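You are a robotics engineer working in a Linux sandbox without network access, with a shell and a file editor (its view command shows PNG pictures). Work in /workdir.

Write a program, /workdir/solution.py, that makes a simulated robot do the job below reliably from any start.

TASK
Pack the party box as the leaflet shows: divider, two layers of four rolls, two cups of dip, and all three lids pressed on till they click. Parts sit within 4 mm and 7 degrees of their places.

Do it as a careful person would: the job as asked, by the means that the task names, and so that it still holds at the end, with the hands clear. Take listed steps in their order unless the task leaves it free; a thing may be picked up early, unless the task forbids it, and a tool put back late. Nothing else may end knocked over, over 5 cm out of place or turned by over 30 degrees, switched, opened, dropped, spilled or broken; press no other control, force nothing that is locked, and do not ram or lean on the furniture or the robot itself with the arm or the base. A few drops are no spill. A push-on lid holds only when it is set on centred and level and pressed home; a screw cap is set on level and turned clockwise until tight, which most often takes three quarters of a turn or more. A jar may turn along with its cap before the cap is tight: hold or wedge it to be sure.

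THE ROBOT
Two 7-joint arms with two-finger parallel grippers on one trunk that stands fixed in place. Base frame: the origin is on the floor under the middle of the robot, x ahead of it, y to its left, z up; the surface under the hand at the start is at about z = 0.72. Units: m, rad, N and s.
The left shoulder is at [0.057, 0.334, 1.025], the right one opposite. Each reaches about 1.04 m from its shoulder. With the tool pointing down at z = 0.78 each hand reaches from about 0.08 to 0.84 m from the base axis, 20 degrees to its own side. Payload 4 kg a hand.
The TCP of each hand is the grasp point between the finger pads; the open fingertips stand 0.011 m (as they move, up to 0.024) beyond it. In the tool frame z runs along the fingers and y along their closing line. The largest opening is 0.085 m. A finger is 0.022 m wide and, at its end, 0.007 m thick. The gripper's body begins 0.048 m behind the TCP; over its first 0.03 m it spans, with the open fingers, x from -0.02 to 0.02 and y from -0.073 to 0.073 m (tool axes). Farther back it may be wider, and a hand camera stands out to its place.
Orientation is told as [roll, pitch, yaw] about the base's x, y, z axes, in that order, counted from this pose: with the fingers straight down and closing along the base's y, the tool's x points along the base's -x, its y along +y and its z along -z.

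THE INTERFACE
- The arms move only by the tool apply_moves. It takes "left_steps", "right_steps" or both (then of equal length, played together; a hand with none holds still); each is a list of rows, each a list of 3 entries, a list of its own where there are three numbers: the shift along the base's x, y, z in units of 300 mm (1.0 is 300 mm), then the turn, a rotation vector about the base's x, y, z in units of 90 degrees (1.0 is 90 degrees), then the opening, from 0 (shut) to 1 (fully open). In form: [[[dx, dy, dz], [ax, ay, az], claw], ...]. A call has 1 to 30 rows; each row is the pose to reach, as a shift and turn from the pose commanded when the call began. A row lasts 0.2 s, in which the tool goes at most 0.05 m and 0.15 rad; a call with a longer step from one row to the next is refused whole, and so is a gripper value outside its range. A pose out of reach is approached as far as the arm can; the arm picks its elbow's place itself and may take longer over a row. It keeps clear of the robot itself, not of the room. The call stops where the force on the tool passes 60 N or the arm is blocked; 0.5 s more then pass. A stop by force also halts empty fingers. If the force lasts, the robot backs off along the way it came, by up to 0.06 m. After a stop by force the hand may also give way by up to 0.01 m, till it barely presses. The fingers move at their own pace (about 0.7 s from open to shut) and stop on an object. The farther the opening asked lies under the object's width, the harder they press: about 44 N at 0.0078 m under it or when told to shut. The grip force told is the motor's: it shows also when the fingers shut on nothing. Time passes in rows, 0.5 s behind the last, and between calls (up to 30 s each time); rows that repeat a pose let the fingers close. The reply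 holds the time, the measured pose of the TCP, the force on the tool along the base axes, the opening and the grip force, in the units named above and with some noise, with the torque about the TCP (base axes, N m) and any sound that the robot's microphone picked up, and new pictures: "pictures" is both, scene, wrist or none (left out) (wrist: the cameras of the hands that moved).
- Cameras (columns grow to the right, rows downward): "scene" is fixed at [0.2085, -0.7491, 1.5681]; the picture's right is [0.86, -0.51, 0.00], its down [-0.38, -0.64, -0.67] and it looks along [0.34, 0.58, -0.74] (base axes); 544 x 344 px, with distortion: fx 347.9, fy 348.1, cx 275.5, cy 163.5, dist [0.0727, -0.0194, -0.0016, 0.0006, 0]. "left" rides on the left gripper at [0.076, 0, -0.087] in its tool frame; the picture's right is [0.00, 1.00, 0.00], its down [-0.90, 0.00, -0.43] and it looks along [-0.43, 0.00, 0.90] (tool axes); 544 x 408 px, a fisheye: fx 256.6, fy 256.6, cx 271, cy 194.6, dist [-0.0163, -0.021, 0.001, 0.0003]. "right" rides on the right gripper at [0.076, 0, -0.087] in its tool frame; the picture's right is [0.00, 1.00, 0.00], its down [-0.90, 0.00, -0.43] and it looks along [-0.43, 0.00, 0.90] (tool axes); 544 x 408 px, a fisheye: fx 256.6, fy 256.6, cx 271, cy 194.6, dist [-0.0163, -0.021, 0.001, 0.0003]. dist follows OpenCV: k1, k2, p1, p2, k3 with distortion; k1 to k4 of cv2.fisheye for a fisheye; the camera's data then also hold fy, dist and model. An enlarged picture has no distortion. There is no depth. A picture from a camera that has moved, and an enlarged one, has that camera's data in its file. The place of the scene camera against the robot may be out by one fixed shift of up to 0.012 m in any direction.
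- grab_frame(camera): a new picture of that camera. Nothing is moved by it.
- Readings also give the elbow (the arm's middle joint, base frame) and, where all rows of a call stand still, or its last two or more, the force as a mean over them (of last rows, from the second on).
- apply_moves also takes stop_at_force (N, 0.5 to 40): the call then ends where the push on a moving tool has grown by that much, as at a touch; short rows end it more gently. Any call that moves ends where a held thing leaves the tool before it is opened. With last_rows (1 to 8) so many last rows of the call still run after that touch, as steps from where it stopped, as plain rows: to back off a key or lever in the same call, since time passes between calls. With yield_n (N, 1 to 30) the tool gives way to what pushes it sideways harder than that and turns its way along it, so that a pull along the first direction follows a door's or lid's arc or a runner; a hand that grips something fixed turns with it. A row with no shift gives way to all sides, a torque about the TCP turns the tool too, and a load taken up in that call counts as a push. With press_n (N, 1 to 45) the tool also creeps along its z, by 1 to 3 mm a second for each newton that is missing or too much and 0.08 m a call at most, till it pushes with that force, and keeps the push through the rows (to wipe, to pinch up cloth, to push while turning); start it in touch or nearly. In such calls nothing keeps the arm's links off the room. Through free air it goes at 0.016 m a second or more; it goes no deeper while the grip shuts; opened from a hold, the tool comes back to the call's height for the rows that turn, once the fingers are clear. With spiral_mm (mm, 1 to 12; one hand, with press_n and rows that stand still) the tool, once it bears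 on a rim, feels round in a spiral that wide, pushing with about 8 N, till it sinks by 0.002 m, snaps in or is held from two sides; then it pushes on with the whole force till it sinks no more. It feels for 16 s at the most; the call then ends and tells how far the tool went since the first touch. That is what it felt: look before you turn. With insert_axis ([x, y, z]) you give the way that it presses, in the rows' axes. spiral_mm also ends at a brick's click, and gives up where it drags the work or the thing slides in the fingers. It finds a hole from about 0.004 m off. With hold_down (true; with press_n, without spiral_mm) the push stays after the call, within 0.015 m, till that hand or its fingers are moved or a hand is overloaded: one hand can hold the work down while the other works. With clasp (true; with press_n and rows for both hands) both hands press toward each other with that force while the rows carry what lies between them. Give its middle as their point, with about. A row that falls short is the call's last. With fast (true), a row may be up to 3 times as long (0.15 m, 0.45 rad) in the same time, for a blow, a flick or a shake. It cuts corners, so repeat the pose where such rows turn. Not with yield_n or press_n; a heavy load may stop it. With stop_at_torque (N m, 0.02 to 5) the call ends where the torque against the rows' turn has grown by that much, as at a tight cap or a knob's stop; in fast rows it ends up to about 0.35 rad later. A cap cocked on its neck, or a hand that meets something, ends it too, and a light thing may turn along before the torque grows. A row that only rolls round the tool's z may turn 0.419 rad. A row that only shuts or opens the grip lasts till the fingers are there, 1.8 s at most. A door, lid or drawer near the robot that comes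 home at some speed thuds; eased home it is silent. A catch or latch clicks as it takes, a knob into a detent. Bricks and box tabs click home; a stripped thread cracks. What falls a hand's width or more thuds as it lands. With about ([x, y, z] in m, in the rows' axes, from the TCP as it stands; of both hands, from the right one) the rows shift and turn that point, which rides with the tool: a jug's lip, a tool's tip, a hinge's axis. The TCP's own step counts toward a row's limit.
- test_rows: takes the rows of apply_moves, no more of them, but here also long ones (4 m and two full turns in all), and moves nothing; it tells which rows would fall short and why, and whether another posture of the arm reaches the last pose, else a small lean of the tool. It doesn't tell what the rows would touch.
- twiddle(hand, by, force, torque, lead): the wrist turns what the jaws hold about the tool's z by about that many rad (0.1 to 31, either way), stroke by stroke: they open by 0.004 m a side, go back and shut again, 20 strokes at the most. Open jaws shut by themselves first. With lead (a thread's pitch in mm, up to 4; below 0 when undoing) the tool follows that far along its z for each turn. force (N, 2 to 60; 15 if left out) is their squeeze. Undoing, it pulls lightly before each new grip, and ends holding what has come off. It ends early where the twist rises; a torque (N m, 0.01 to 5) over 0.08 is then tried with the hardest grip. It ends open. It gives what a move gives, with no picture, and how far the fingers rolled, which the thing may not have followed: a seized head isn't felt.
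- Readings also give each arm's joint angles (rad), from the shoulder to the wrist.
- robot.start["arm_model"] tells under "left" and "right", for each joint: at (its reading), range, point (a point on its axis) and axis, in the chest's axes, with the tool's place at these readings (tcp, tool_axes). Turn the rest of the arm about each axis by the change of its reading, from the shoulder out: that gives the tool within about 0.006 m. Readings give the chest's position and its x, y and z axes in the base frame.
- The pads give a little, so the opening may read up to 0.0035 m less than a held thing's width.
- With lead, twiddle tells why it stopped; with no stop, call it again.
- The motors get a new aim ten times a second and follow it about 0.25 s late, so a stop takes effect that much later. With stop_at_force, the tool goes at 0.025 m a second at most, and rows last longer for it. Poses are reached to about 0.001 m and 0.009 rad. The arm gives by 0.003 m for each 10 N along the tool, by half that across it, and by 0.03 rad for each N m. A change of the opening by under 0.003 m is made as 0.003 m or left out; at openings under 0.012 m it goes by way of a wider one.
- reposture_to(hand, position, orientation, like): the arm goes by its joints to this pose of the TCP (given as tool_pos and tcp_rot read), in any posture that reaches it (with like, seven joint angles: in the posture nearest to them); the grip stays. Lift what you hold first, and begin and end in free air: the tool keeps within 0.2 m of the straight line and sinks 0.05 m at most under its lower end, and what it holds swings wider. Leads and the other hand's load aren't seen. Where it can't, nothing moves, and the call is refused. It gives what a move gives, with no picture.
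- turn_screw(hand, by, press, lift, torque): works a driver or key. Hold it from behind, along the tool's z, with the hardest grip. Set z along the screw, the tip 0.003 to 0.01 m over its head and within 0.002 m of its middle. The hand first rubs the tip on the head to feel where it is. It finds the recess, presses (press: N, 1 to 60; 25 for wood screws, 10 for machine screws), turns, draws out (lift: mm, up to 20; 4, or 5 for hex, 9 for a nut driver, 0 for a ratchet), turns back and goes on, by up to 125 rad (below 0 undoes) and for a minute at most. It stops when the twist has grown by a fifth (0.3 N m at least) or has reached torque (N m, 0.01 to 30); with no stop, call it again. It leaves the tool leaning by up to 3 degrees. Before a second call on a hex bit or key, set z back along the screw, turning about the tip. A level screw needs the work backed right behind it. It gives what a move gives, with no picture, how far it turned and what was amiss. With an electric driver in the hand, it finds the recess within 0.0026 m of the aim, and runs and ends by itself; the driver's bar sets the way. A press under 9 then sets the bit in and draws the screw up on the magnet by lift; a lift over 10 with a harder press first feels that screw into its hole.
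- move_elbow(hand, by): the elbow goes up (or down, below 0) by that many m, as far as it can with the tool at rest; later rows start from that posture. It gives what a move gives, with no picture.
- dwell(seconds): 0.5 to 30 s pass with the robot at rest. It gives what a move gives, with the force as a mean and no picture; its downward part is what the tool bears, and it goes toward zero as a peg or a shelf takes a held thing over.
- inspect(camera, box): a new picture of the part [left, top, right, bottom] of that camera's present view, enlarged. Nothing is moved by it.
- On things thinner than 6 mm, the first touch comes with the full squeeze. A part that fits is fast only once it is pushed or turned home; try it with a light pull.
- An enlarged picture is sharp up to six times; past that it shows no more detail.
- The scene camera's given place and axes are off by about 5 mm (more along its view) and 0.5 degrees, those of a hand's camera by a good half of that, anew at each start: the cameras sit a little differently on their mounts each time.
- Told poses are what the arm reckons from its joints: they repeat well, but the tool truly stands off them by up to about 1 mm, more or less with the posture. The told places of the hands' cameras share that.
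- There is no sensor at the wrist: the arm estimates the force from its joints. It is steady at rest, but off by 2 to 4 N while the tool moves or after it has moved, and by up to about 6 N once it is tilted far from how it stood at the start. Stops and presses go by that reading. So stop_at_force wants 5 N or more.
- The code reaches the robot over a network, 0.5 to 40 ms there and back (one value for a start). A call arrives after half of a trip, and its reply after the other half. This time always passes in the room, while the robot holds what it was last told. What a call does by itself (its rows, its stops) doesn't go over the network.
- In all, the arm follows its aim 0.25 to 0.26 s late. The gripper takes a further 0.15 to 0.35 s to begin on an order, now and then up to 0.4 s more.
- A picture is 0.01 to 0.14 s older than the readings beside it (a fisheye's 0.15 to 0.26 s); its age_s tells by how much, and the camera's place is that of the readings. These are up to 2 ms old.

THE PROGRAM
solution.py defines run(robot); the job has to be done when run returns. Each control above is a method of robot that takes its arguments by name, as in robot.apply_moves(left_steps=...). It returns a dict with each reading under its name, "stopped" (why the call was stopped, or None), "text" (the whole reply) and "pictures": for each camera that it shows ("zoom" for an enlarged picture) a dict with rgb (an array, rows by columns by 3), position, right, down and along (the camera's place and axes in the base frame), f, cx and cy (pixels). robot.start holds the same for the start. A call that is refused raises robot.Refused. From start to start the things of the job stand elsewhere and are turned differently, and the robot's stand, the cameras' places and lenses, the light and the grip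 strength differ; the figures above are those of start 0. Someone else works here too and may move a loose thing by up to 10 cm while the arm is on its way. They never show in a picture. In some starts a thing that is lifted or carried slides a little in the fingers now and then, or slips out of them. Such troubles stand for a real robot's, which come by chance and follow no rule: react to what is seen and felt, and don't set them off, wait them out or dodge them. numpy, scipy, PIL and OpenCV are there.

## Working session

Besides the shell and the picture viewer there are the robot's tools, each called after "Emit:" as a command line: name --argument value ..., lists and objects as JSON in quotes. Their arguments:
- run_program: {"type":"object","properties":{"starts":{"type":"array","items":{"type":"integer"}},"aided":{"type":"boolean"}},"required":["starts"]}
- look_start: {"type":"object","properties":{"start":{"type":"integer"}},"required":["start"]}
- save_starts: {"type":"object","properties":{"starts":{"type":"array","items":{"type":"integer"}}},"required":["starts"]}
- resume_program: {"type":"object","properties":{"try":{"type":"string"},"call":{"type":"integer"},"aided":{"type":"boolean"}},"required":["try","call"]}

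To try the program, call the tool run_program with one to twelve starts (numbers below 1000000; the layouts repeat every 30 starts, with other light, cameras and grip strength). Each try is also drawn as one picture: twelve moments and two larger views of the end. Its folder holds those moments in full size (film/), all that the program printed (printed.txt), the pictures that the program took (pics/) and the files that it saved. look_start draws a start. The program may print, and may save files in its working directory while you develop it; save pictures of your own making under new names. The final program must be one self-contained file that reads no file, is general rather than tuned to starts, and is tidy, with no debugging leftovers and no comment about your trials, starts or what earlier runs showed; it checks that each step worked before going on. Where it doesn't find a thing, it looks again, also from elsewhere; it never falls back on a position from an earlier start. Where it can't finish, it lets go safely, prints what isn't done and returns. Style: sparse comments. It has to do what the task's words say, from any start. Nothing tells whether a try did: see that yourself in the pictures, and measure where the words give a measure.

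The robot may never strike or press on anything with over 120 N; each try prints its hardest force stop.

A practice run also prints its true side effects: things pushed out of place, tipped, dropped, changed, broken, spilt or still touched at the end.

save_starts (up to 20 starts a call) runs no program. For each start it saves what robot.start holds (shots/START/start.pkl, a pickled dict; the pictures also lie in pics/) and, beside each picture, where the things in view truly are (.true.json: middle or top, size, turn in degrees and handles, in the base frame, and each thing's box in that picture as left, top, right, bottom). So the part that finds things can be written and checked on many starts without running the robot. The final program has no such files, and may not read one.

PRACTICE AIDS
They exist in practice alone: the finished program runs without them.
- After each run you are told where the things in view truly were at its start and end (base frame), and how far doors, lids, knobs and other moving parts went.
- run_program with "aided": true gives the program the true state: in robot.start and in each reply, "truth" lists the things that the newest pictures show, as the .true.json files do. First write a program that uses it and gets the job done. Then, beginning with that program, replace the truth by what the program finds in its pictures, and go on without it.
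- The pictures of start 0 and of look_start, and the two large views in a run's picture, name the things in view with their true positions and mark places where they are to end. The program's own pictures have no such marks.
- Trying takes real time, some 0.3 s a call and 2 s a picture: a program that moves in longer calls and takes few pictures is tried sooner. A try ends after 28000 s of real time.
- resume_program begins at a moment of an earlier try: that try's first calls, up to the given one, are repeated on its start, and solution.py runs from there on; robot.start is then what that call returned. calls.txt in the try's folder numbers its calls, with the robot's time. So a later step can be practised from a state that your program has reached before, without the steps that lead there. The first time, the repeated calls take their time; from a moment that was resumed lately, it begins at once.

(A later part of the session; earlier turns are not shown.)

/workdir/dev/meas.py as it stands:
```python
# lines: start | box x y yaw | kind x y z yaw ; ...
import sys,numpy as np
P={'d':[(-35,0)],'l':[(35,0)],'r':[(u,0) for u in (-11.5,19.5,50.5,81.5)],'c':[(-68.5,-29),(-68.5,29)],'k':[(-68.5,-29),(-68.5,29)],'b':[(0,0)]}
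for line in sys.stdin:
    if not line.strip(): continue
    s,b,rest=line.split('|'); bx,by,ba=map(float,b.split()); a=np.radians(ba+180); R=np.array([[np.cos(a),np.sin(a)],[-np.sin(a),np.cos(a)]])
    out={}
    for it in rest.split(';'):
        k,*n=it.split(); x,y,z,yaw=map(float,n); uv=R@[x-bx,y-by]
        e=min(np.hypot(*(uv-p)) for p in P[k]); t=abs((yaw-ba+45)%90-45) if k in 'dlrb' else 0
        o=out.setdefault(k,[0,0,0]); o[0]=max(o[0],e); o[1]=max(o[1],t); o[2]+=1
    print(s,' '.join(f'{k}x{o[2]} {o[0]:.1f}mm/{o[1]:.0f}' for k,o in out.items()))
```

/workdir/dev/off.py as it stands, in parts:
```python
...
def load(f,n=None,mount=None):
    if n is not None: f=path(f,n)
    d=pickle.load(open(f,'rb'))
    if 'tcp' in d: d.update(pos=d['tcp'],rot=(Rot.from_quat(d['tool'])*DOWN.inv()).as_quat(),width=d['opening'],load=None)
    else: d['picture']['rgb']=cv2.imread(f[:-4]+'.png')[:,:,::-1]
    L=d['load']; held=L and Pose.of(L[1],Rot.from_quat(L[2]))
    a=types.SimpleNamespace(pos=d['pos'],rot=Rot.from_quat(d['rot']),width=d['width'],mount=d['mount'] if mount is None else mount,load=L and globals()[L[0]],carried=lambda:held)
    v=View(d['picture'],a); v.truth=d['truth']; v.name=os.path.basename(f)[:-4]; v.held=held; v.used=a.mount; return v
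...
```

Emit:
run_program --starts '[236,237,238,239,240,241,242,243,244,245,246,247]'

```text
start 236: the program ran to its end; ended at 810 s after 653 calls; force stops 0; side effects: none; picture: runs/076_start236/film.png
truly, at the start (base frame, m): party box middle [0.535, -0.28, 0.751], turned -90.0 degrees; divider middle [0.455, -0.687, 0.751], turned -90.0 degrees; fluted liner middle [0.618, -0.495, 0.737], turned -90.0 degrees; fried party roll middle [0.617, 0.125, 0.734], turned 0.0 degrees; fried party roll middle [0.617, 0.07, 0.734], turned 0.0 degrees; fried party roll middle [0.617, 0.015, 0.734], turned 0.0 degrees; fried party roll middle [0.617, -0.04, 0.734], turned 0.0 degrees; fluted liner middle [0.618, -0.645, 0.737], turned -90.0 degrees; fried party roll middle [0.51, 0.125, 0.734], turned 0.0 degrees; fried party roll middle [0.51, 0.07, 0.734], turned 0.0 degrees; fried party roll middle [0.51, 0.015, 0.734], turned 0.0 degrees; fried party roll middle [0.51, -0.04, 0.734], turned 0.0 degrees; dip cup middle [0.418, 0.119, 0.742], turned -90.0 degrees; dip cup middle [0.418, 0.046, 0.742], turned -90.0 degrees; cup lid middle [0.418, -0.027, 0.728], turned -90.0 degrees; cup lid middle [0.418, -0.1, 0.728], turned -90.0 degrees
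truly, at the end (base frame, m): party box middle [0.537, -0.28, 0.751], turned -90.0 degrees; divider middle [0.537, -0.315, 0.751], turned -90.0 degrees; fluted liner middle [0.536, -0.246, 0.763], turned -90.0 degrees; fried party roll middle [0.537, -0.292, 0.762], turned 0.0 degrees; fried party roll middle [0.537, -0.23, 0.762], turned 0.0 degrees; fried party roll middle [0.538, -0.293, 0.736], turned 0.0 degrees; fried party roll middle [0.537, -0.23, 0.736], turned 0.0 degrees; fluted liner middle [0.536, -0.245, 0.737], turned -90.0 degrees; fried party roll middle [0.538, -0.2, 0.762], turned 0.0 degrees; fried party roll middle [0.536, -0.261, 0.762], turned 0.0 degrees; fried party roll middle [0.537, -0.197, 0.736], turned 0.0 degrees; fried party roll middle [0.536, -0.261, 0.736], turned -1.0 degrees; dip cup middle [0.566, -0.347, 0.742], turned -135.0 degrees; dip cup middle [0.507, -0.348, 0.742], turned -113.0 degrees; cup lid middle [0.507, -0.348, 0.758], turned -45.0 degrees; cup lid middle [0.566, -0.347, 0.758], turned -31.0 degrees
The cup has to be taken anew.
The box is packed and all three lids clicked.

start 237: the program ran to its end; ended at 775 s after 622 calls; force stops 0; side effects: none; picture: runs/076_start237/film.png
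truly, at the start (base frame, m): party box middle [0.43, -0.089, 0.751], turned -90.0 degrees; divider middle [0.355, -0.487, 0.751], turned -90.0 degrees; fluted liner middle [0.518, -0.295, 0.737], turned -90.0 degrees; fried party roll middle [0.503, 0.32, 0.734], turned 2.0 degrees; fried party roll middle [0.505, 0.265, 0.734], turned 2.0 degrees; fried party roll middle [0.506, 0.21, 0.734], turned 2.0 degrees; fried party roll middle [0.508, 0.155, 0.734], turned 2.0 degrees; fluted liner middle [0.518, -0.445, 0.737], turned -90.0 degrees; fried party roll middle [0.396, 0.317, 0.734], turned 2.0 degrees; fried party roll middle [0.398, 0.262, 0.734], turned 2.0 degrees; fried party roll middle [0.399, 0.207, 0.734], turned 2.0 degrees; fried party roll middle [0.401, 0.152, 0.734], turned 2.0 degrees; dip cup middle [0.304, 0.308, 0.742], turned -88.0 degrees; dip cup middle [0.306, 0.235, 0.742], turned -88.0 degrees; cup lid middle [0.309, 0.162, 0.728], turned -88.0 degrees; cup lid middle [0.311, 0.089, 0.728], turned -88.0 degrees
truly, at the end (base frame, m): party box middle [0.431, -0.087, 0.751], turned -90.0 degrees; divider middle [0.431, -0.122, 0.751], turned -90.0 degrees; fluted liner middle [0.433, -0.054, 0.763], turned -90.0 degrees; fried party roll middle [0.432, -0.098, 0.762], turned 0.0 degrees; fried party roll middle [0.432, -0.037, 0.762], turned 0.0 degrees; fried party roll middle [0.432, -0.07, 0.762], turned 0.0 degrees; fried party roll middle [0.432, -0.007, 0.762], turned -1.0 degrees; dip cup middle [0.403, -0.155, 0.742], turned -78.0 degrees; dip cup middle [0.461, -0.155, 0.742], turned -133.0 degrees; cup lid middle [0.403, -0.155, 0.758], turned -133.0 degrees; cup lid middle [0.461, -0.155, 0.758], turned -43.0 degrees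; party box lid middle [0.431, -0.087, 0.789], turned -90.0 degrees
The box is packed and all three lids clicked.

start 238: the program ran to its end; ended at 774 s after 612 calls; force stops 0; side effects: none; picture: runs/076_start238/film.png
truly, at the start (base frame, m): party box middle [0.535, -0.18, 0.751], turned -90.0 degrees; divider middle [0.461, -0.575, 0.751], turned -88.0 degrees; fluted liner middle [0.617, -0.376, 0.737], turned -88.0 degrees; fried party roll middle [0.614, 0.235, 0.734], turned 1.0 degrees; fried party roll middle [0.615, 0.18, 0.734], turned 1.0 degrees; fried party roll middle [0.615, 0.125, 0.734], turned 1.0 degrees; fried party roll middle [0.616, 0.07, 0.734], turned 1.0 degrees; fluted liner middle [0.622, -0.526, 0.737], turned -88.0 degrees; fried party roll middle [0.507, 0.234, 0.734], turned 1.0 degrees; fried party roll middle [0.508, 0.179, 0.734], turned 1.0 degrees; fried party roll middle [0.508, 0.124, 0.734], turned 1.0 degrees; fried party roll middle [0.509, 0.069, 0.734], turned 1.0 degrees; dip cup middle [0.415, 0.227, 0.742], turned -89.0 degrees; dip cup middle [0.416, 0.154, 0.742], turned -89.0 degrees; cup lid middle [0.417, 0.081, 0.728], turned -89.0 degrees; cup lid middle [0.418, 0.008, 0.728], turned -89.0 degrees
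truly, at the end (base frame, m): party box middle [0.539, -0.179, 0.751], turned -90.0 degrees; divider middle [0.539, -0.214, 0.751], turned -90.0 degrees; fluted liner middle [0.539, -0.144, 0.737], turned -89.0 degrees; fried party roll middle [0.539, -0.191, 0.762], turned 0.0 degrees; fried party roll middle [0.539, -0.129, 0.762], turned 0.0 degrees; fried party roll middle [0.539, -0.161, 0.762], turned 1.0 degrees; fluted liner middle [0.538, -0.145, 0.763], turned -90.0 degrees; fried party roll middle [0.539, -0.098, 0.762], turned 0.0 degrees; dip cup middle [0.51, -0.247, 0.742], turned -89.0 degrees; dip cup middle [0.569, -0.246, 0.742], turned -134.0 degrees; cup lid middle [0.51, -0.247, 0.758], turned -44.0 degrees; cup lid middle [0.569, -0.246, 0.758], turned -31.0 degrees; party box lid middle [0.539, -0.179, 0.789], turned -90.0 degrees
The box is packed and all three lids clicked.

start 239: the program ran to its end; ended at 903 s after 735 calls; force stops 0; side effects: none; picture: runs/076_start239/film.png
truly, at the start (base frame, m): party box middle [0.384, -0.278, 0.751], turned -93.0 degrees; divider middle [0.305, -0.687, 0.751], turned -90.0 degrees; fluted liner middle [0.468, -0.495, 0.737], turned -90.0 degrees; fried party roll middle [0.467, 0.125, 0.734], turned 0.0 degrees; fried party roll middle [0.467, 0.07, 0.734], turned 0.0 degrees; fried party roll middle [0.467, 0.015, 0.734], turned 0.0 degrees; fried party roll middle [0.467, -0.04, 0.734], turned 0.0 degrees; fluted liner middle [0.468, -0.645, 0.737], turned -90.0 degrees; fried party roll middle [0.36, 0.125, 0.734], turned 0.0 degrees; fried party roll middle [0.36, 0.07, 0.734], turned 0.0 degrees; fried party roll middle [0.36, 0.015, 0.734], turned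 0.0 degrees; fried party roll middle [0.36, -0.04, 0.734], turned 0.0 degrees; dip cup middle [0.268, 0.119, 0.742], turned -90.0 degrees; dip cup middle [0.268, 0.046, 0.742], turned -90.0 degrees; cup lid middle [0.268, -0.027, 0.728], turned -90.0 degrees; cup lid middle [0.268, -0.1, 0.728], turned -90.0 degrees
truly, at the end (base frame, m): party box middle [0.387, -0.278, 0.751], turned -93.0 degrees; divider middle [0.385, -0.314, 0.751], turned -93.0 degrees; fluted liner middle [0.389, -0.244, 0.763], turned -93.0 degrees; fried party roll middle [0.386, -0.29, 0.762], turned -2.0 degrees; fried party roll middle [0.389, -0.229, 0.762], turned -3.0 degrees; fried party roll middle [0.387, -0.289, 0.736], turned -3.0 degrees; fried party roll middle [0.389, -0.227, 0.736], turned -3.0 degrees; fluted liner middle [0.388, -0.244, 0.737], turned -93.0 degrees; fried party roll middle [0.391, -0.198, 0.762], turned -3.0 degrees; fried party roll middle [0.388, -0.257, 0.762], turned -3.0 degrees; fried party roll middle [0.392, -0.196, 0.736], turned -3.0 degrees; fried party roll middle [0.388, -0.258, 0.736], turned -3.0 degrees; dip cup middle [0.352, -0.345, 0.742], turned -83.0 degrees; dip cup middle [0.412, -0.347, 0.742], turned -58.0 degrees; cup lid middle [0.352, -0.345, 0.758], turned -49.0 degrees; cup lid middle [0.412, -0.347, 0.758], turned -40.0 degrees
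The box is packed and all three lids clicked.

start 240: the program ran to its end; ended at 939 s after 731 calls; force stops 0; side effects: none; picture: runs/076_start240/film.png
truly, at the start (base frame, m): party box middle [0.577, -0.144, 0.751], turned -84.0 degrees; divider middle [0.505, -0.537, 0.751], turned -90.0 degrees; fluted liner middle [0.668, -0.345, 0.737], turned -90.0 degrees; fried party roll middle [0.667, 0.275, 0.734], turned 0.0 degrees; fried party roll middle [0.667, 0.22, 0.734], turned 0.0 degrees; fried party roll middle [0.667, 0.165, 0.734], turned 0.0 degrees; fried party roll middle [0.667, 0.11, 0.734], turned 0.0 degrees; fluted liner middle [0.668, -0.495, 0.737], turned -90.0 degrees; fried party roll middle [0.56, 0.275, 0.734], turned 0.0 degrees; fried party roll middle [0.56, 0.22, 0.734], turned 0.0 degrees; fried party roll middle [0.56, 0.165, 0.734], turned 0.0 degrees; fried party roll middle [0.56, 0.11, 0.734], turned 0.0 degrees; dip cup middle [0.468, 0.269, 0.742], turned -90.0 degrees; dip cup middle [0.468, 0.196, 0.742], turned -90.0 degrees; cup lid middle [0.468, 0.123, 0.728], turned -90.0 degrees; cup lid middle [0.468, 0.05, 0.728], turned -90.0 degrees
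truly, at the end (base frame, m): party box middle [0.58, -0.144, 0.751], turned -83.0 degrees; divider middle [0.585, -0.178, 0.751], turned -83.0 degrees; fluted liner middle [0.573, -0.111, 0.763], turned -83.0 degrees; fried party roll middle [0.58, -0.156, 0.762], turned 7.0 degrees; fried party roll middle [0.572, -0.094, 0.762], turned 7.0 degrees; fluted liner middle [0.576, -0.109, 0.737], turned -84.0 degrees; fried party roll middle [0.569, -0.064, 0.762], turned 7.0 degrees; fried party roll middle [0.578, -0.124, 0.762], turned 7.0 degrees; dip cup middle [0.558, -0.215, 0.742], turned -124.0 degrees; dip cup middle [0.616, -0.208, 0.742], turned -38.0 degrees; cup lid middle [0.616, -0.208, 0.758], turned -38.0 degrees; cup lid middle [0.558, -0.215, 0.758], turned -20.0 degrees; party box lid middle [0.58, -0.144, 0.789], turned -83.0 degrees
The box is packed and all three lids clicked.

start 241: the program ran to its end; ended at 845 s after 671 calls; force stops 0; side effects: none; picture: runs/076_start241/film.png
truly, at the start (base frame, m): party box middle [0.435, -0.28, 0.751], turned -90.0 degrees; divider middle [0.357, -0.677, 0.751], turned -90.0 degrees; fluted liner middle [0.521, -0.486, 0.737], turned -90.0 degrees; fried party roll middle [0.518, 0.125, 0.734], turned -2.0 degrees; fried party roll middle [0.516, 0.07, 0.734], turned -2.0 degrees; fried party roll middle [0.515, 0.015, 0.734], turned -2.0 degrees; fried party roll middle [0.513, -0.04, 0.734], turned -2.0 degrees; fluted liner middle [0.52, -0.636, 0.737], turned -90.0 degrees; fried party roll middle [0.411, 0.128, 0.734], turned -2.0 degrees; fried party roll middle [0.409, 0.073, 0.734], turned -2.0 degrees; fried party roll middle [0.408, 0.018, 0.734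], turned -2.0 degrees; fried party roll middle [0.406, -0.037, 0.734], turned -2.0 degrees; dip cup middle [0.319, 0.125, 0.742], turned -92.0 degrees; dip cup middle [0.317, 0.052, 0.742], turned -92.0 degrees; cup lid middle [0.314, -0.021, 0.728], turned -92.0 degrees; cup lid middle [0.312, -0.094, 0.728], turned -92.0 degrees
truly, at the end (base frame, m): party box middle [0.437, -0.279, 0.751], turned -90.0 degrees; divider middle [0.437, -0.314, 0.751], turned -90.0 degrees; fluted liner middle [0.437, -0.245, 0.763], turned -90.0 degrees; fried party roll middle [0.438, -0.292, 0.762], turned 0.0 degrees; fried party roll middle [0.437, -0.23, 0.762], turned 0.0 degrees; fried party roll middle [0.439, -0.29, 0.736], turned 0.0 degrees; fried party roll middle [0.437, -0.229, 0.736], turned 0.0 degrees; fluted liner middle [0.437, -0.243, 0.737], turned -90.0 degrees; fried party roll middle [0.436, -0.199, 0.762], turned 0.0 degrees; fried party roll middle [0.437, -0.261, 0.762], turned 3.0 degrees; fried party roll middle [0.436, -0.199, 0.736], turned 0.0 degrees; fried party roll middle [0.437, -0.26, 0.736], turned 2.0 degrees; dip cup middle [0.467, -0.348, 0.742], turned -92.0 degrees; dip cup middle [0.408, -0.347, 0.742], turned -47.0 degrees; cup lid middle [0.467, -0.348, 0.758], turned -47.0 degrees; cup lid middle [0.408, -0.347, 0.758], turned -34.0 degrees
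The liner has to be taken anew.
The box is packed and all three lids clicked.

start 242: the program ran to its end; ended at 725 s after 581 calls; force stops 0; side effects: none; picture: runs/076_start242/film.png
truly, at the start (base frame, m): party box middle [0.435, -0.13, 0.751], turned -90.0 degrees; divider middle [0.355, -0.537, 0.751], turned -90.0 degrees; fluted liner middle [0.518, -0.345, 0.737], turned -90.0 degrees; fried party roll middle [0.519, 0.276, 0.734], turned -1.0 degrees; fried party roll middle [0.518, 0.221, 0.734], turned -1.0 degrees; fried party roll middle [0.517, 0.166, 0.734], turned -1.0 degrees; fried party roll middle [0.515, 0.111, 0.734], turned -1.0 degrees; fluted liner middle [0.518, -0.495, 0.737], turned -90.0 degrees; fried party roll middle [0.412, 0.279, 0.734], turned -1.0 degrees; fried party roll middle [0.411, 0.224, 0.734], turned -1.0 degrees; fried party roll middle [0.41, 0.169, 0.734], turned -1.0 degrees; fried party roll middle [0.408, 0.114, 0.734], turned -1.0 degrees; dip cup middle [0.32, 0.275, 0.742], turned -91.0 degrees; dip cup middle [0.318, 0.202, 0.742], turned -91.0 degrees; cup lid middle [0.317, 0.129, 0.728], turned -91.0 degrees; cup lid middle [0.315, 0.056, 0.728], turned -91.0 degrees
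truly, at the end (base frame, m): party box middle [0.437, -0.129, 0.751], turned -90.0 degrees; divider middle [0.438, -0.165, 0.751], turned -90.0 degrees; fluted liner middle [0.436, -0.094, 0.737], turned -90.0 degrees; fried party roll middle [0.437, -0.141, 0.762], turned 0.0 degrees; fried party roll middle [0.437, -0.079, 0.762], turned 0.0 degrees; fluted liner middle [0.437, -0.095, 0.763], turned -90.0 degrees; fried party roll middle [0.436, -0.049, 0.762], turned 0.0 degrees; fried party roll middle [0.436, -0.11, 0.762], turned 1.0 degrees; dip cup middle [0.409, -0.198, 0.742], turned -92.0 degrees; dip cup middle [0.467, -0.198, 0.742], turned -47.0 degrees; cup lid middle [0.467, -0.198, 0.758], turned -55.0 degrees; cup lid middle [0.409, -0.198, 0.758], turned -33.0 degrees; party box lid middle [0.437, -0.129, 0.789], turned -90.0 degrees
The box is packed and all three lids clicked.

start 243: the program ran to its end; ended at 806 s after 625 calls; force stops 0; side effects: none; picture: runs/076_start243/film.png
truly, at the start (base frame, m): party box middle [0.385, -0.13, 0.751], turned -90.0 degrees; divider middle [0.307, -0.529, 0.751], turned -88.0 degrees; fluted liner middle [0.464, -0.332, 0.737], turned -88.0 degrees; fried party roll middle [0.458, 0.274, 0.734], turned 1.0 degrees; fried party roll middle [0.459, 0.219, 0.734], turned 1.0 degrees; fried party roll middle [0.46, 0.164, 0.734], turned 1.0 degrees; fried party roll middle [0.461, 0.109, 0.734], turned 1.0 degrees; fluted liner middle [0.469, -0.482, 0.737], turned -88.0 degrees; fried party roll middle [0.351, 0.273, 0.734], turned 1.0 degrees; fried party roll middle [0.352, 0.218, 0.734], turned 1.0 degrees; fried party roll middle [0.353, 0.163, 0.734],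 turned 1.0 degrees; fried party roll middle [0.354, 0.108, 0.734], turned 1.0 degrees; dip cup middle [0.259, 0.266, 0.742], turned -89.0 degrees; dip cup middle [0.26, 0.193, 0.742], turned -89.0 degrees; cup lid middle [0.261, 0.12, 0.728], turned -89.0 degrees; cup lid middle [0.262, 0.047, 0.728], turned -89.0 degrees
truly, at the end (base frame, m): party box middle [0.388, -0.129, 0.751], turned -90.0 degrees; divider middle [0.388, -0.164, 0.751], turned -90.0 degrees; fluted liner middle [0.388, -0.095, 0.763], turned -90.0 degrees; fried party roll middle [0.387, -0.143, 0.762], turned 0.0 degrees; fried party roll middle [0.386, -0.079, 0.762], turned 0.0 degrees; fluted liner middle [0.388, -0.094, 0.737], turned -90.0 degrees; fried party roll middle [0.387, -0.048, 0.762], turned 0.0 degrees; fried party roll middle [0.388, -0.11, 0.762], turned 0.0 degrees; dip cup middle [0.359, -0.198, 0.742], turned -133.0 degrees; dip cup middle [0.418, -0.196, 0.742], turned -134.0 degrees; cup lid middle [0.418, -0.196, 0.758], turned -36.0 degrees; cup lid middle [0.359, -0.198, 0.758], turned -30.0 degrees; party box lid middle [0.388, -0.129, 0.789], turned -89.0 degrees
The box is packed and all three lids clicked.

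start 244: the program ran to its end; ended at 802 s after 645 calls; force stops 0; side effects: none; picture: runs/076_start244/film.png
truly, at the start (base frame, m): party box middle [0.522, -0.181, 0.751], turned -94.0 degrees; divider middle [0.455, -0.587, 0.751], turned -90.0 degrees; fluted liner middle [0.618, -0.395, 0.737], turned -90.0 degrees; fried party roll middle [0.601, 0.216, 0.734], turned 2.0 degrees; fried party roll middle [0.603, 0.161, 0.734], turned 2.0 degrees; fried party roll middle [0.605, 0.106, 0.734], turned 2.0 degrees; fried party roll middle [0.607, 0.051, 0.734], turned 2.0 degrees; fluted liner middle [0.618, -0.545, 0.737], turned -90.0 degrees; fried party roll middle [0.494, 0.212, 0.734], turned 2.0 degrees; fried party roll middle [0.496, 0.157, 0.734], turned 2.0 degrees; fried party roll middle [0.498, 0.102, 0.734], turned 2.0 degrees; fried party roll middle [0.5, 0.047, 0.734], turned 2.0 degrees; dip cup middle [0.402, 0.203, 0.742], turned -88.0 degrees; dip cup middle [0.405, 0.13, 0.742], turned -88.0 degrees; cup lid middle [0.408, 0.057, 0.728], turned -88.0 degrees; cup lid middle [0.41, -0.016, 0.728], turned -88.0 degrees
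truly, at the end (base frame, m): party box middle [0.526, -0.181, 0.751], turned -94.0 degrees; divider middle [0.523, -0.216, 0.751], turned -94.0 degrees; fluted liner middle [0.529, -0.146, 0.737], turned -94.0 degrees; fried party roll middle [0.523, -0.192, 0.762], turned -5.0 degrees; fried party roll middle [0.53, -0.101, 0.762], turned -4.0 degrees; fried party roll middle [0.53, -0.131, 0.762], turned -4.0 degrees; fluted liner middle [0.528, -0.145, 0.763], turned -94.0 degrees; fried party roll middle [0.527, -0.162, 0.762], turned -4.0 degrees; dip cup middle [0.493, -0.247, 0.742], turned -83.0 degrees; dip cup middle [0.551, -0.251, 0.742], turned -59.0 degrees; cup lid middle [0.493, -0.247, 0.758], turned -37.0 degrees; cup lid middle [0.551, -0.251, 0.758], turned -46.0 degrees; party box lid middle [0.526, -0.181, 0.789], turned -94.0 degrees
The liner has to be taken anew.
The box is packed and all three lids clicked.

start 245: the program ran to its end; ended at 692 s after 544 calls; force stops 0; side effects: none; picture: runs/076_start245/film.png
truly, at the start (base frame, m): party box middle [0.425, -0.233, 0.751], turned -85.0 degrees; divider middle [0.355, -0.637, 0.751], turned -90.0 degrees; fluted liner middle [0.518, -0.445, 0.737], turned -90.0 degrees; fried party roll middle [0.52, 0.179, 0.734], turned 2.0 degrees; fried party roll middle [0.522, 0.124, 0.734], turned 2.0 degrees; fried party roll middle [0.524, 0.069, 0.734], turned 2.0 degrees; fried party roll middle [0.526, 0.014, 0.734], turned 2.0 degrees; fluted liner middle [0.518, -0.595, 0.737], turned -90.0 degrees; fried party roll middle [0.413, 0.175, 0.734], turned 2.0 degrees; fried party roll middle [0.415, 0.12, 0.734], turned 2.0 degrees; fried party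 roll middle [0.417, 0.065, 0.734], turned 2.0 degrees; fried party roll middle [0.419, 0.01, 0.734], turned 2.0 degrees; dip cup middle [0.321, 0.166, 0.742], turned -88.0 degrees; dip cup middle [0.324, 0.093, 0.742], turned -88.0 degrees; cup lid middle [0.327, 0.02, 0.728], turned -88.0 degrees; cup lid middle [0.329, -0.053, 0.728], turned -88.0 degrees
truly, at the end (base frame, m): party box middle [0.427, -0.234, 0.751], turned -85.0 degrees; divider middle [0.431, -0.269, 0.751], turned -85.0 degrees; fluted liner middle [0.423, -0.198, 0.763], turned -85.0 degrees; fried party roll middle [0.43, -0.243, 0.762], turned 5.0 degrees; fried party roll middle [0.422, -0.183, 0.762], turned 5.0 degrees; fried party roll middle [0.429, -0.246, 0.736], turned 6.0 degrees; fried party roll middle [0.422, -0.183, 0.736], turned 5.0 degrees; fluted liner middle [0.424, -0.198, 0.737], turned -85.0 degrees; fried party roll middle [0.42, -0.153, 0.762], turned 5.0 degrees; fried party roll middle [0.425, -0.212, 0.762], turned 6.0 degrees; fried party roll middle [0.42, -0.153, 0.736], turned 5.0 degrees; fried party roll middle [0.424, -0.215, 0.736], turned 5.0 degrees; dip cup middle [0.464, -0.298, 0.742], turned -127.0 degrees; dip cup middle [0.405, -0.304, 0.742], turned -49.0 degrees; cup lid middle [0.405, -0.304, 0.758], turned -37.0 degrees; cup lid middle [0.464, -0.298, 0.758], turned -38.0 degrees
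The box is packed and all three lids clicked.

start 246: the program ran to its end; ended at 800 s after 620 calls; force stops 0; side effects: none; picture: runs/076_start246/film.png
truly, at the start (base frame, m): party box middle [0.483, -0.234, 0.751], turned -91.0 degrees; divider middle [0.41, -0.644, 0.751], turned -86.0 degrees; fluted liner middle [0.56, -0.441, 0.737], turned -86.0 degrees; fried party roll middle [0.559, 0.177, 0.734], turned 1.0 degrees; fried party roll middle [0.561, 0.122, 0.734], turned 1.0 degrees; fried party roll middle [0.562, 0.067, 0.734], turned 1.0 degrees; fried party roll middle [0.564, 0.012, 0.734], turned 1.0 degrees; fluted liner middle [0.57, -0.591, 0.737], turned -86.0 degrees; fried party roll middle [0.452, 0.174, 0.734], turned 1.0 degrees; fried party roll middle [0.454, 0.119, 0.734], turned 1.0 degrees; fried party roll middle [0.455, 0.064, 0.734], turned 1.0 degrees; fried party roll middle [0.457, 0.009, 0.734], turned 1.0 degrees; dip cup middle [0.361, 0.166, 0.742], turned -89.0 degrees; dip cup middle [0.363, 0.093, 0.742], turned -89.0 degrees; cup lid middle [0.364, 0.02, 0.728], turned -89.0 degrees; cup lid middle [0.366, -0.053, 0.728], turned -89.0 degrees
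truly, at the end (base frame, m): party box middle [0.411, -0.256, 0.751], turned -92.0 degrees; divider middle [0.41, -0.291, 0.751], turned -92.0 degrees; fried party roll middle [0.411, -0.268, 0.762], turned -2.0 degrees; fried party roll middle [0.413, -0.206, 0.762], turned -2.0 degrees; fluted liner middle [0.413, -0.222, 0.763], turned -92.0 degrees; fried party roll middle [0.413, -0.177, 0.762], turned -2.0 degrees; fried party roll middle [0.411, -0.237, 0.762], turned 0.0 degrees; dip cup middle [0.439, -0.325, 0.742], turned -90.0 degrees; dip cup middle [0.379, -0.324, 0.742], turned -57.0 degrees; cup lid middle [0.379, -0.324, 0.758], turned -45.0 degrees; cup lid middle [0.439, -0.325, 0.758], turned -45.0 degrees; party box lid middle [0.411, -0.256, 0.789], turned -92.0 degrees
The box is packed and all three lids clicked.

start 247: the program ran to its end; ended at 791 s after 624 calls; force stops 0; side effects: none; picture: runs/076_start247/film.png
truly, at the start (base frame, m): party box middle [0.517, -0.081, 0.751], turned -86.0 degrees; divider middle [0.455, -0.487, 0.751], turned -90.0 degrees; fluted liner middle [0.618, -0.295, 0.737], turned -90.0 degrees; fried party roll middle [0.621, 0.332, 0.734], turned 1.0 degrees; fried party roll middle [0.622, 0.277, 0.734], turned 1.0 degrees; fried party roll middle [0.623, 0.222, 0.734], turned 1.0 degrees; fried party roll middle [0.625, 0.167, 0.734], turned 1.0 degrees; fluted liner middle [0.618, -0.445, 0.737], turned -90.0 degrees; fried party roll middle [0.514, 0.33, 0.734], turned 1.0 degrees; fried party roll middle [0.515, 0.275, 0.734], turned 1.0 degrees; fried party roll middle [0.516, 0.22, 0.734], turned 1.0 degrees; fried party roll middle [0.518, 0.165, 0.734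], turned 1.0 degrees; dip cup middle [0.422, 0.322, 0.742], turned -89.0 degrees; dip cup middle [0.424, 0.249, 0.742], turned -89.0 degrees; cup lid middle [0.425, 0.176, 0.728], turned -89.0 degrees; cup lid middle [0.427, 0.103, 0.728], turned -89.0 degrees
truly, at the end (base frame, m): party box middle [0.521, -0.081, 0.751], turned -85.0 degrees; divider middle [0.523, -0.117, 0.751], turned -85.0 degrees; fluted liner middle [0.518, -0.046, 0.737], turned -85.0 degrees; fried party roll middle [0.521, -0.094, 0.762], turned 5.0 degrees; fried party roll middle [0.516, -0.032, 0.762], turned 5.0 degrees; fluted liner middle [0.518, -0.047, 0.763], turned -85.0 degrees; fried party roll middle [0.514, -0.002, 0.762], turned 5.0 degrees; fried party roll middle [0.521, -0.063, 0.762], turned 5.0 degrees; dip cup middle [0.498, -0.152, 0.742], turned -83.0 degrees; dip cup middle [0.557, -0.147, 0.742], turned -129.0 degrees; cup lid middle [0.557, -0.147, 0.758], turned -39.0 degrees; cup lid middle [0.498, -0.152, 0.758], turned -51.0 degrees; party box lid middle [0.521, -0.081, 0.789], turned -85.0 degrees
The cup lid has to be taken anew.
The box is packed and all three lids clicked.
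```

```bash
cd /workdir; python dev/meas.py <<'E'
236|537 -280 -90|d 537 -315 751 -90;l 536 -246 763 -90;r 537 -292 762 0;r 537 -230 762 0;r 538 -293 736 0;r 537 -230 736 0;l 536 -245 737 -90;r 538 -200 762 0;r 536 -261 762 0;r 537 -197 736 0;r 536 -261 736 -1;c 566 -347 742 0;c 507 -348 742 0
237|431 -87 -90|d 431 -122 751 -90;l 433 -54 763 -90;r 432 -98 762 0;r 432 -37 762 0;r 432 -70 762 0;r 432 -7 762 -1;c 403 -155 742 0;c 461 -155 742 0;b 431 -87 789 -90
238|539 -179 -90|d 539 -214 751 -90;l 539 -144 737 -89;r 539 -191 762 0;r 539 -129 762 0;r 539 -161 762 1;l 538 -145 763 -90;r 539 -98 762 0;c 510 -247 742 0;c 569 -246 742 0;b 539 -179 789 -90
239|387 -278 -93|d 385 -314 751 -93;l 389 -244 763 -93;r 386 -290 762 -2;r 389 -229 762 -3;r 387 -289 736 -3;r 389 -227 736 -3;l 388 -244 737 -93;r 391 -198 762 -3;r 388 -257 762 -3;r 392 -196 736 -3;r 388 -258 736 -3;c 352 -345 742 0;c 412 -347 742 0
240|580 -144 -83|d 585 -178 751 -83;l 573 -111 763 -83;r 580 -156 762 7;r 572 -94 762 7;l 576 -109 737 -84;r 569 -64 762 7;r 578 -124 762 7;c 558 -215 742 0;c 616 -208 742 0;b 580 -144 789 -83
241|437 -279 -90|d 437 -314 751 -90;l 437 -245 763 -90;r 438 -292 762 0;r 437 -230 762 0;r 439 -290 736 0;r 437 -229 736 0;l 437 -243 737 -90;r 436 -199 762 0;r 437 -261 762 3;r 436 -199 736 0;r 437 -260 736 2;c 467 -348 742 0;c 408 -347 742 0
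242|437 -129 -90|d 438 -165 751 -90;l 436 -94 737 -90;r 437 -141 762 0;r 437 -79 762 0;l 437 -95 763 -90;r 436 -49 762 0;r 436 -110 762 1;c 409 -198 742 0;c 467 -198 742 0;b 437 -129 789 -90
243|388 -129 -90|d 388 -164 751 -90;l 388 -95 763 -90;r 387 -143 762 0;r 386 -79 762 0;l 388 -94 737 -90;r 387 -48 762 0;r 388 -110 762 0;c 359 -198 742 0;c 418 -196 742 0;b 388 -129 789 -89
244|526 -181 -94|d 523 -216 751 -94;l 529 -146 737 -94;r 523 -192 762 -5;r 530 -101 762 -4;r 530 -131 762 -4;l 528 -145 763 -94;r 527 -162 762 -4;c 493 -247 742 0;c 551 -251 742 0;b 526 -181 789 -94
245|427 -234 -85|d 431 -269 751 -85;l 423 -198 763 -85;r 430 -243 762 5;r 422 -183 762 5;r 429 -246 736 6;r 422 -183 736 5;l 424 -198 737 -85;r 420 -153 762 5;r 425 -212 762 6;r 420 -153 736 5;r 424 -215 736 5;c 464 -298 742 0;c 405 -304 742 0
246|411 -256 -92|d 410 -291 751 -92;r 411 -268 762 -2;r 413 -206 762 -2;l 413 -222 763 -92;r 413 -177 762 -2;r 411 -237 762 0;c 439 -325 742 0;c 379 -324 742 0;b 411 -256 789 -92
247|521 -81 -85|d 523 -117 751 -85;l 518 -46 737 -85;r 521 -94 762 5;r 516 -32 762 5;l 518 -47 763 -85;r 514 -2 762 5;r 521 -63 762 5;c 498 -152 742 0;c 557 -147 742 0;b 521 -81 789 -85
E
python - <<'E'
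import cv2,glob,numpy as np
ims=[]
for s in range(236,248):
    f=[f for f in sorted(glob.glob(f'runs/076_start{s}/pics/*.png')) if 'zoom' not in f][-1]
    im=cv2.imread(f)[20:260,110:440]; im=cv2.resize(im,None,fx=1.5,fy=1.5,interpolation=cv2.INTER_CUBIC); cv2.putText(im,str(s),(3,20),0,0.7,(0,255,0),2); ims.append(im)
cv2.imwrite('pics/m.png',np.vstack([np.hstack(ims[i:i+4]) for i in range(0,12,4)]))
E
```

```text
236 dx1 0.0mm/0 lx2 1.4mm/0 rx8 1.8mm/1 cx2 1.5mm/0
237 dx1 0.0mm/0 lx1 2.8mm/0 rx4 2.7mm/1 cx2 1.1mm/0 bx1 0.0mm/0
238 dx1 0.0mm/0 lx2 1.4mm/1 rx4 1.5mm/1 cx2 1.8mm/0 bx1 0.0mm/0
239 dx1 1.1mm/0 lx2 1.3mm/0 rx8 1.6mm/1 cx2 2.5mm/0
240 dx1 1.0mm/0 lx2 3.2mm/1 rx4 1.8mm/0 cx2 1.6mm/0 bx1 0.0mm/0
241 dx1 0.0mm/0 lx2 1.0mm/0 rx8 2.1mm/3 cx2 1.1mm/0
242 dx1 1.4mm/0 lx2 1.0mm/0 rx4 1.8mm/1 cx2 1.1mm/0 bx1 0.0mm/0
243 dx1 0.0mm/0 lx2 1.0mm/0 rx4 2.7mm/0 cx2 1.8mm/0 bx1 0.0mm/1
244 dx1 0.6mm/0 lx2 1.2mm/0 rx4 2.2mm/1 cx2 0.9mm/0 bx1 0.0mm/0
245 dx1 1.0mm/0 lx2 1.5mm/0 rx8 3.2mm/1 cx2 2.7mm/0
246 dx1 0.2mm/0 rx4 2.6mm/2 lx1 1.3mm/0 cx2 1.5mm/0 bx1 0.0mm/0
247 dx1 1.5mm/0 lx2 0.9mm/0 rx4 2.2mm/0 cx2 1.2mm/0 bx1 0.0mm/0
```

View /workdir/pics/m.png

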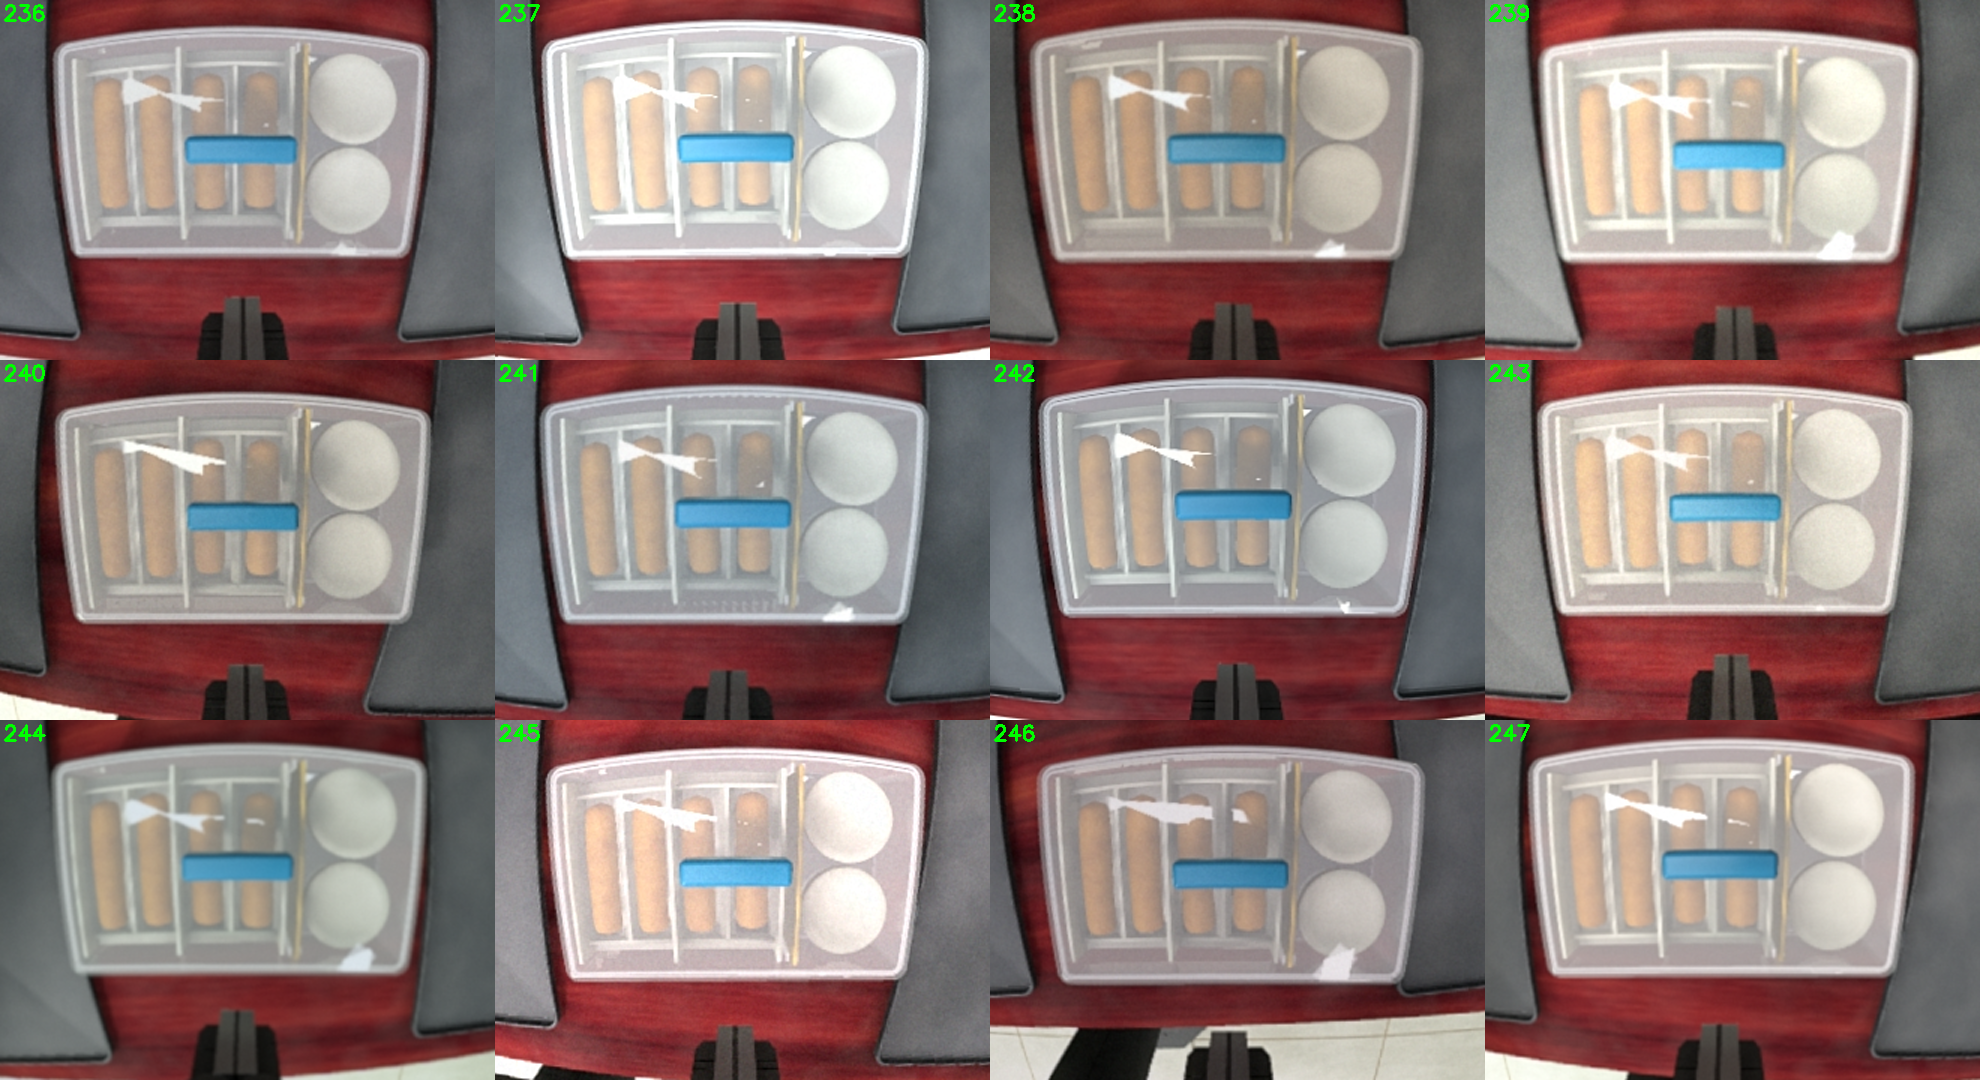

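View /workdir/runs/076_start246/film.png

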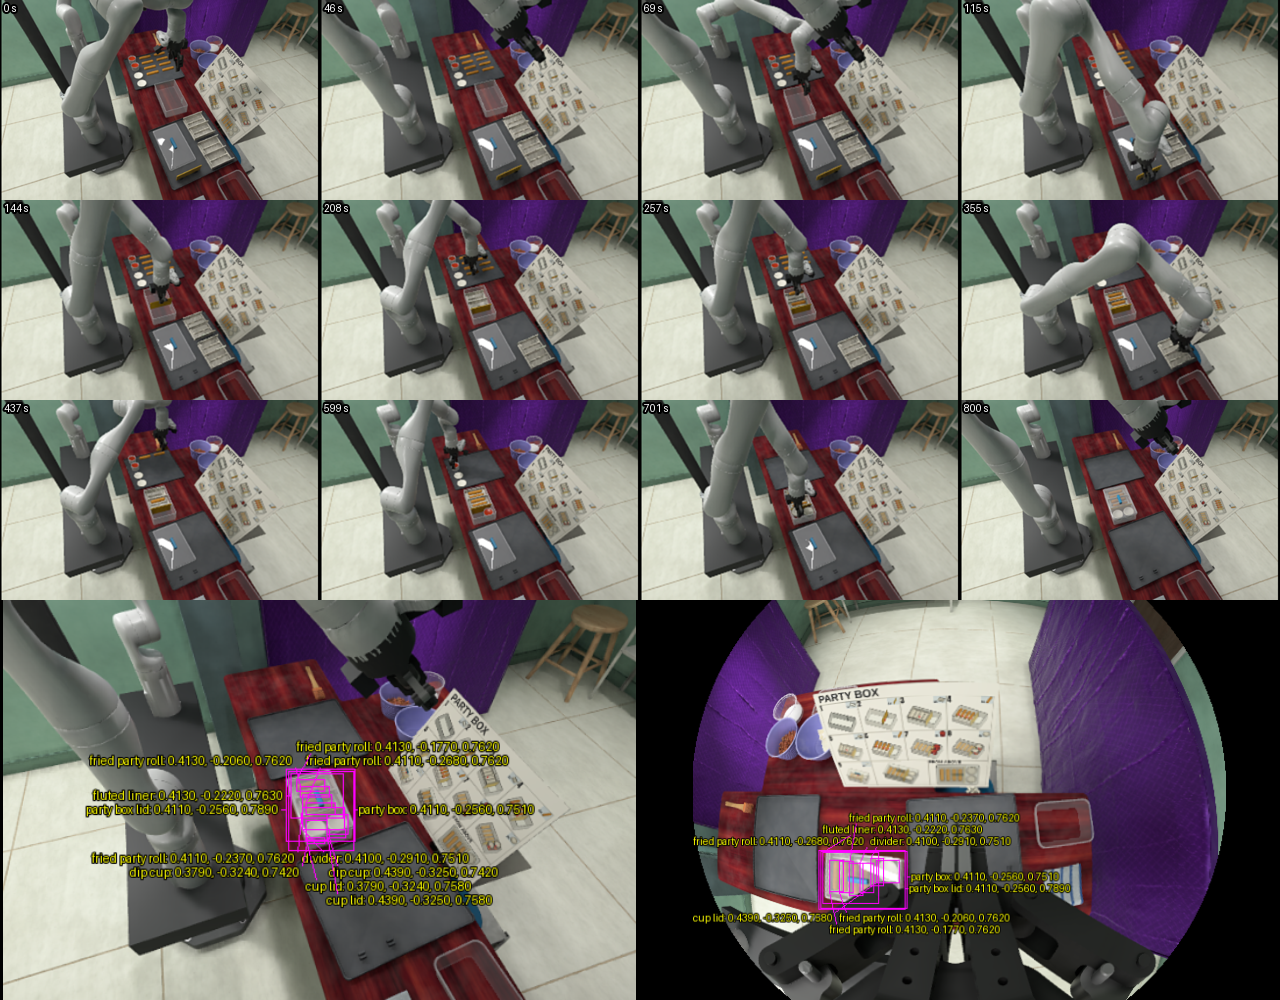

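```bash
cd /workdir; python - <<'E'
import cv2,glob,numpy as np,json
fs=[f for f in sorted(glob.glob('runs/076_start246/pics/*.png')) if 'zoom' not in f and '000_' not in f]
sel=fs[12:24]; ims=[]
for f in sel:
    im=cv2.imread(f); p=json.load(open(f[:-4]+'.json'))['position']; cv2.putText(im,f.split('/')[-1][:9]+' '+str(np.round(p,3)),(3,18),0,0.6,(0,255,0),2); ims.append(cv2.resize(im,None,fx=0.85,fy=0.85))
cv2.imwrite('pics/m.png',np.vstack([np.hstack(ims[i:i+4]) for i in range(0,12,4)]))
E
awk '$2>105 && $2<146' runs/076_start246/calls.txt | tr '\n' ';'
```

```text
53 105.5 s apply_moves;54 105.5 s grab_frame;55 109.2 s move_elbow;56 114.7 s apply_moves;57 114.7 s grab_frame;58 116.2 s apply_moves;59 117.6 s apply_moves;60 117.6 s grab_frame;61 118.4 s apply_moves;62 120.6 s apply_moves;63 121.7 s apply_moves;64 123.0 s apply_moves;65 124.4 s apply_moves;66 128.1 s apply_moves;67 128.2 s grab_frame;68 129.9 s apply_moves;69 129.9 s grab_frame;70 131.2 s apply_moves;71 136.5 s apply_moves;72 138.2 s apply_moves;73 139.4 s apply_moves;74 140.3 s apply_moves;75 140.3 s grab_frame;76 140.5 s inspect;77 141.5 s apply_moves;78 142.4 s apply_moves;79 143.4 s apply_moves;80 144.3 s apply_moves;81 145.2 s apply_moves;
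```

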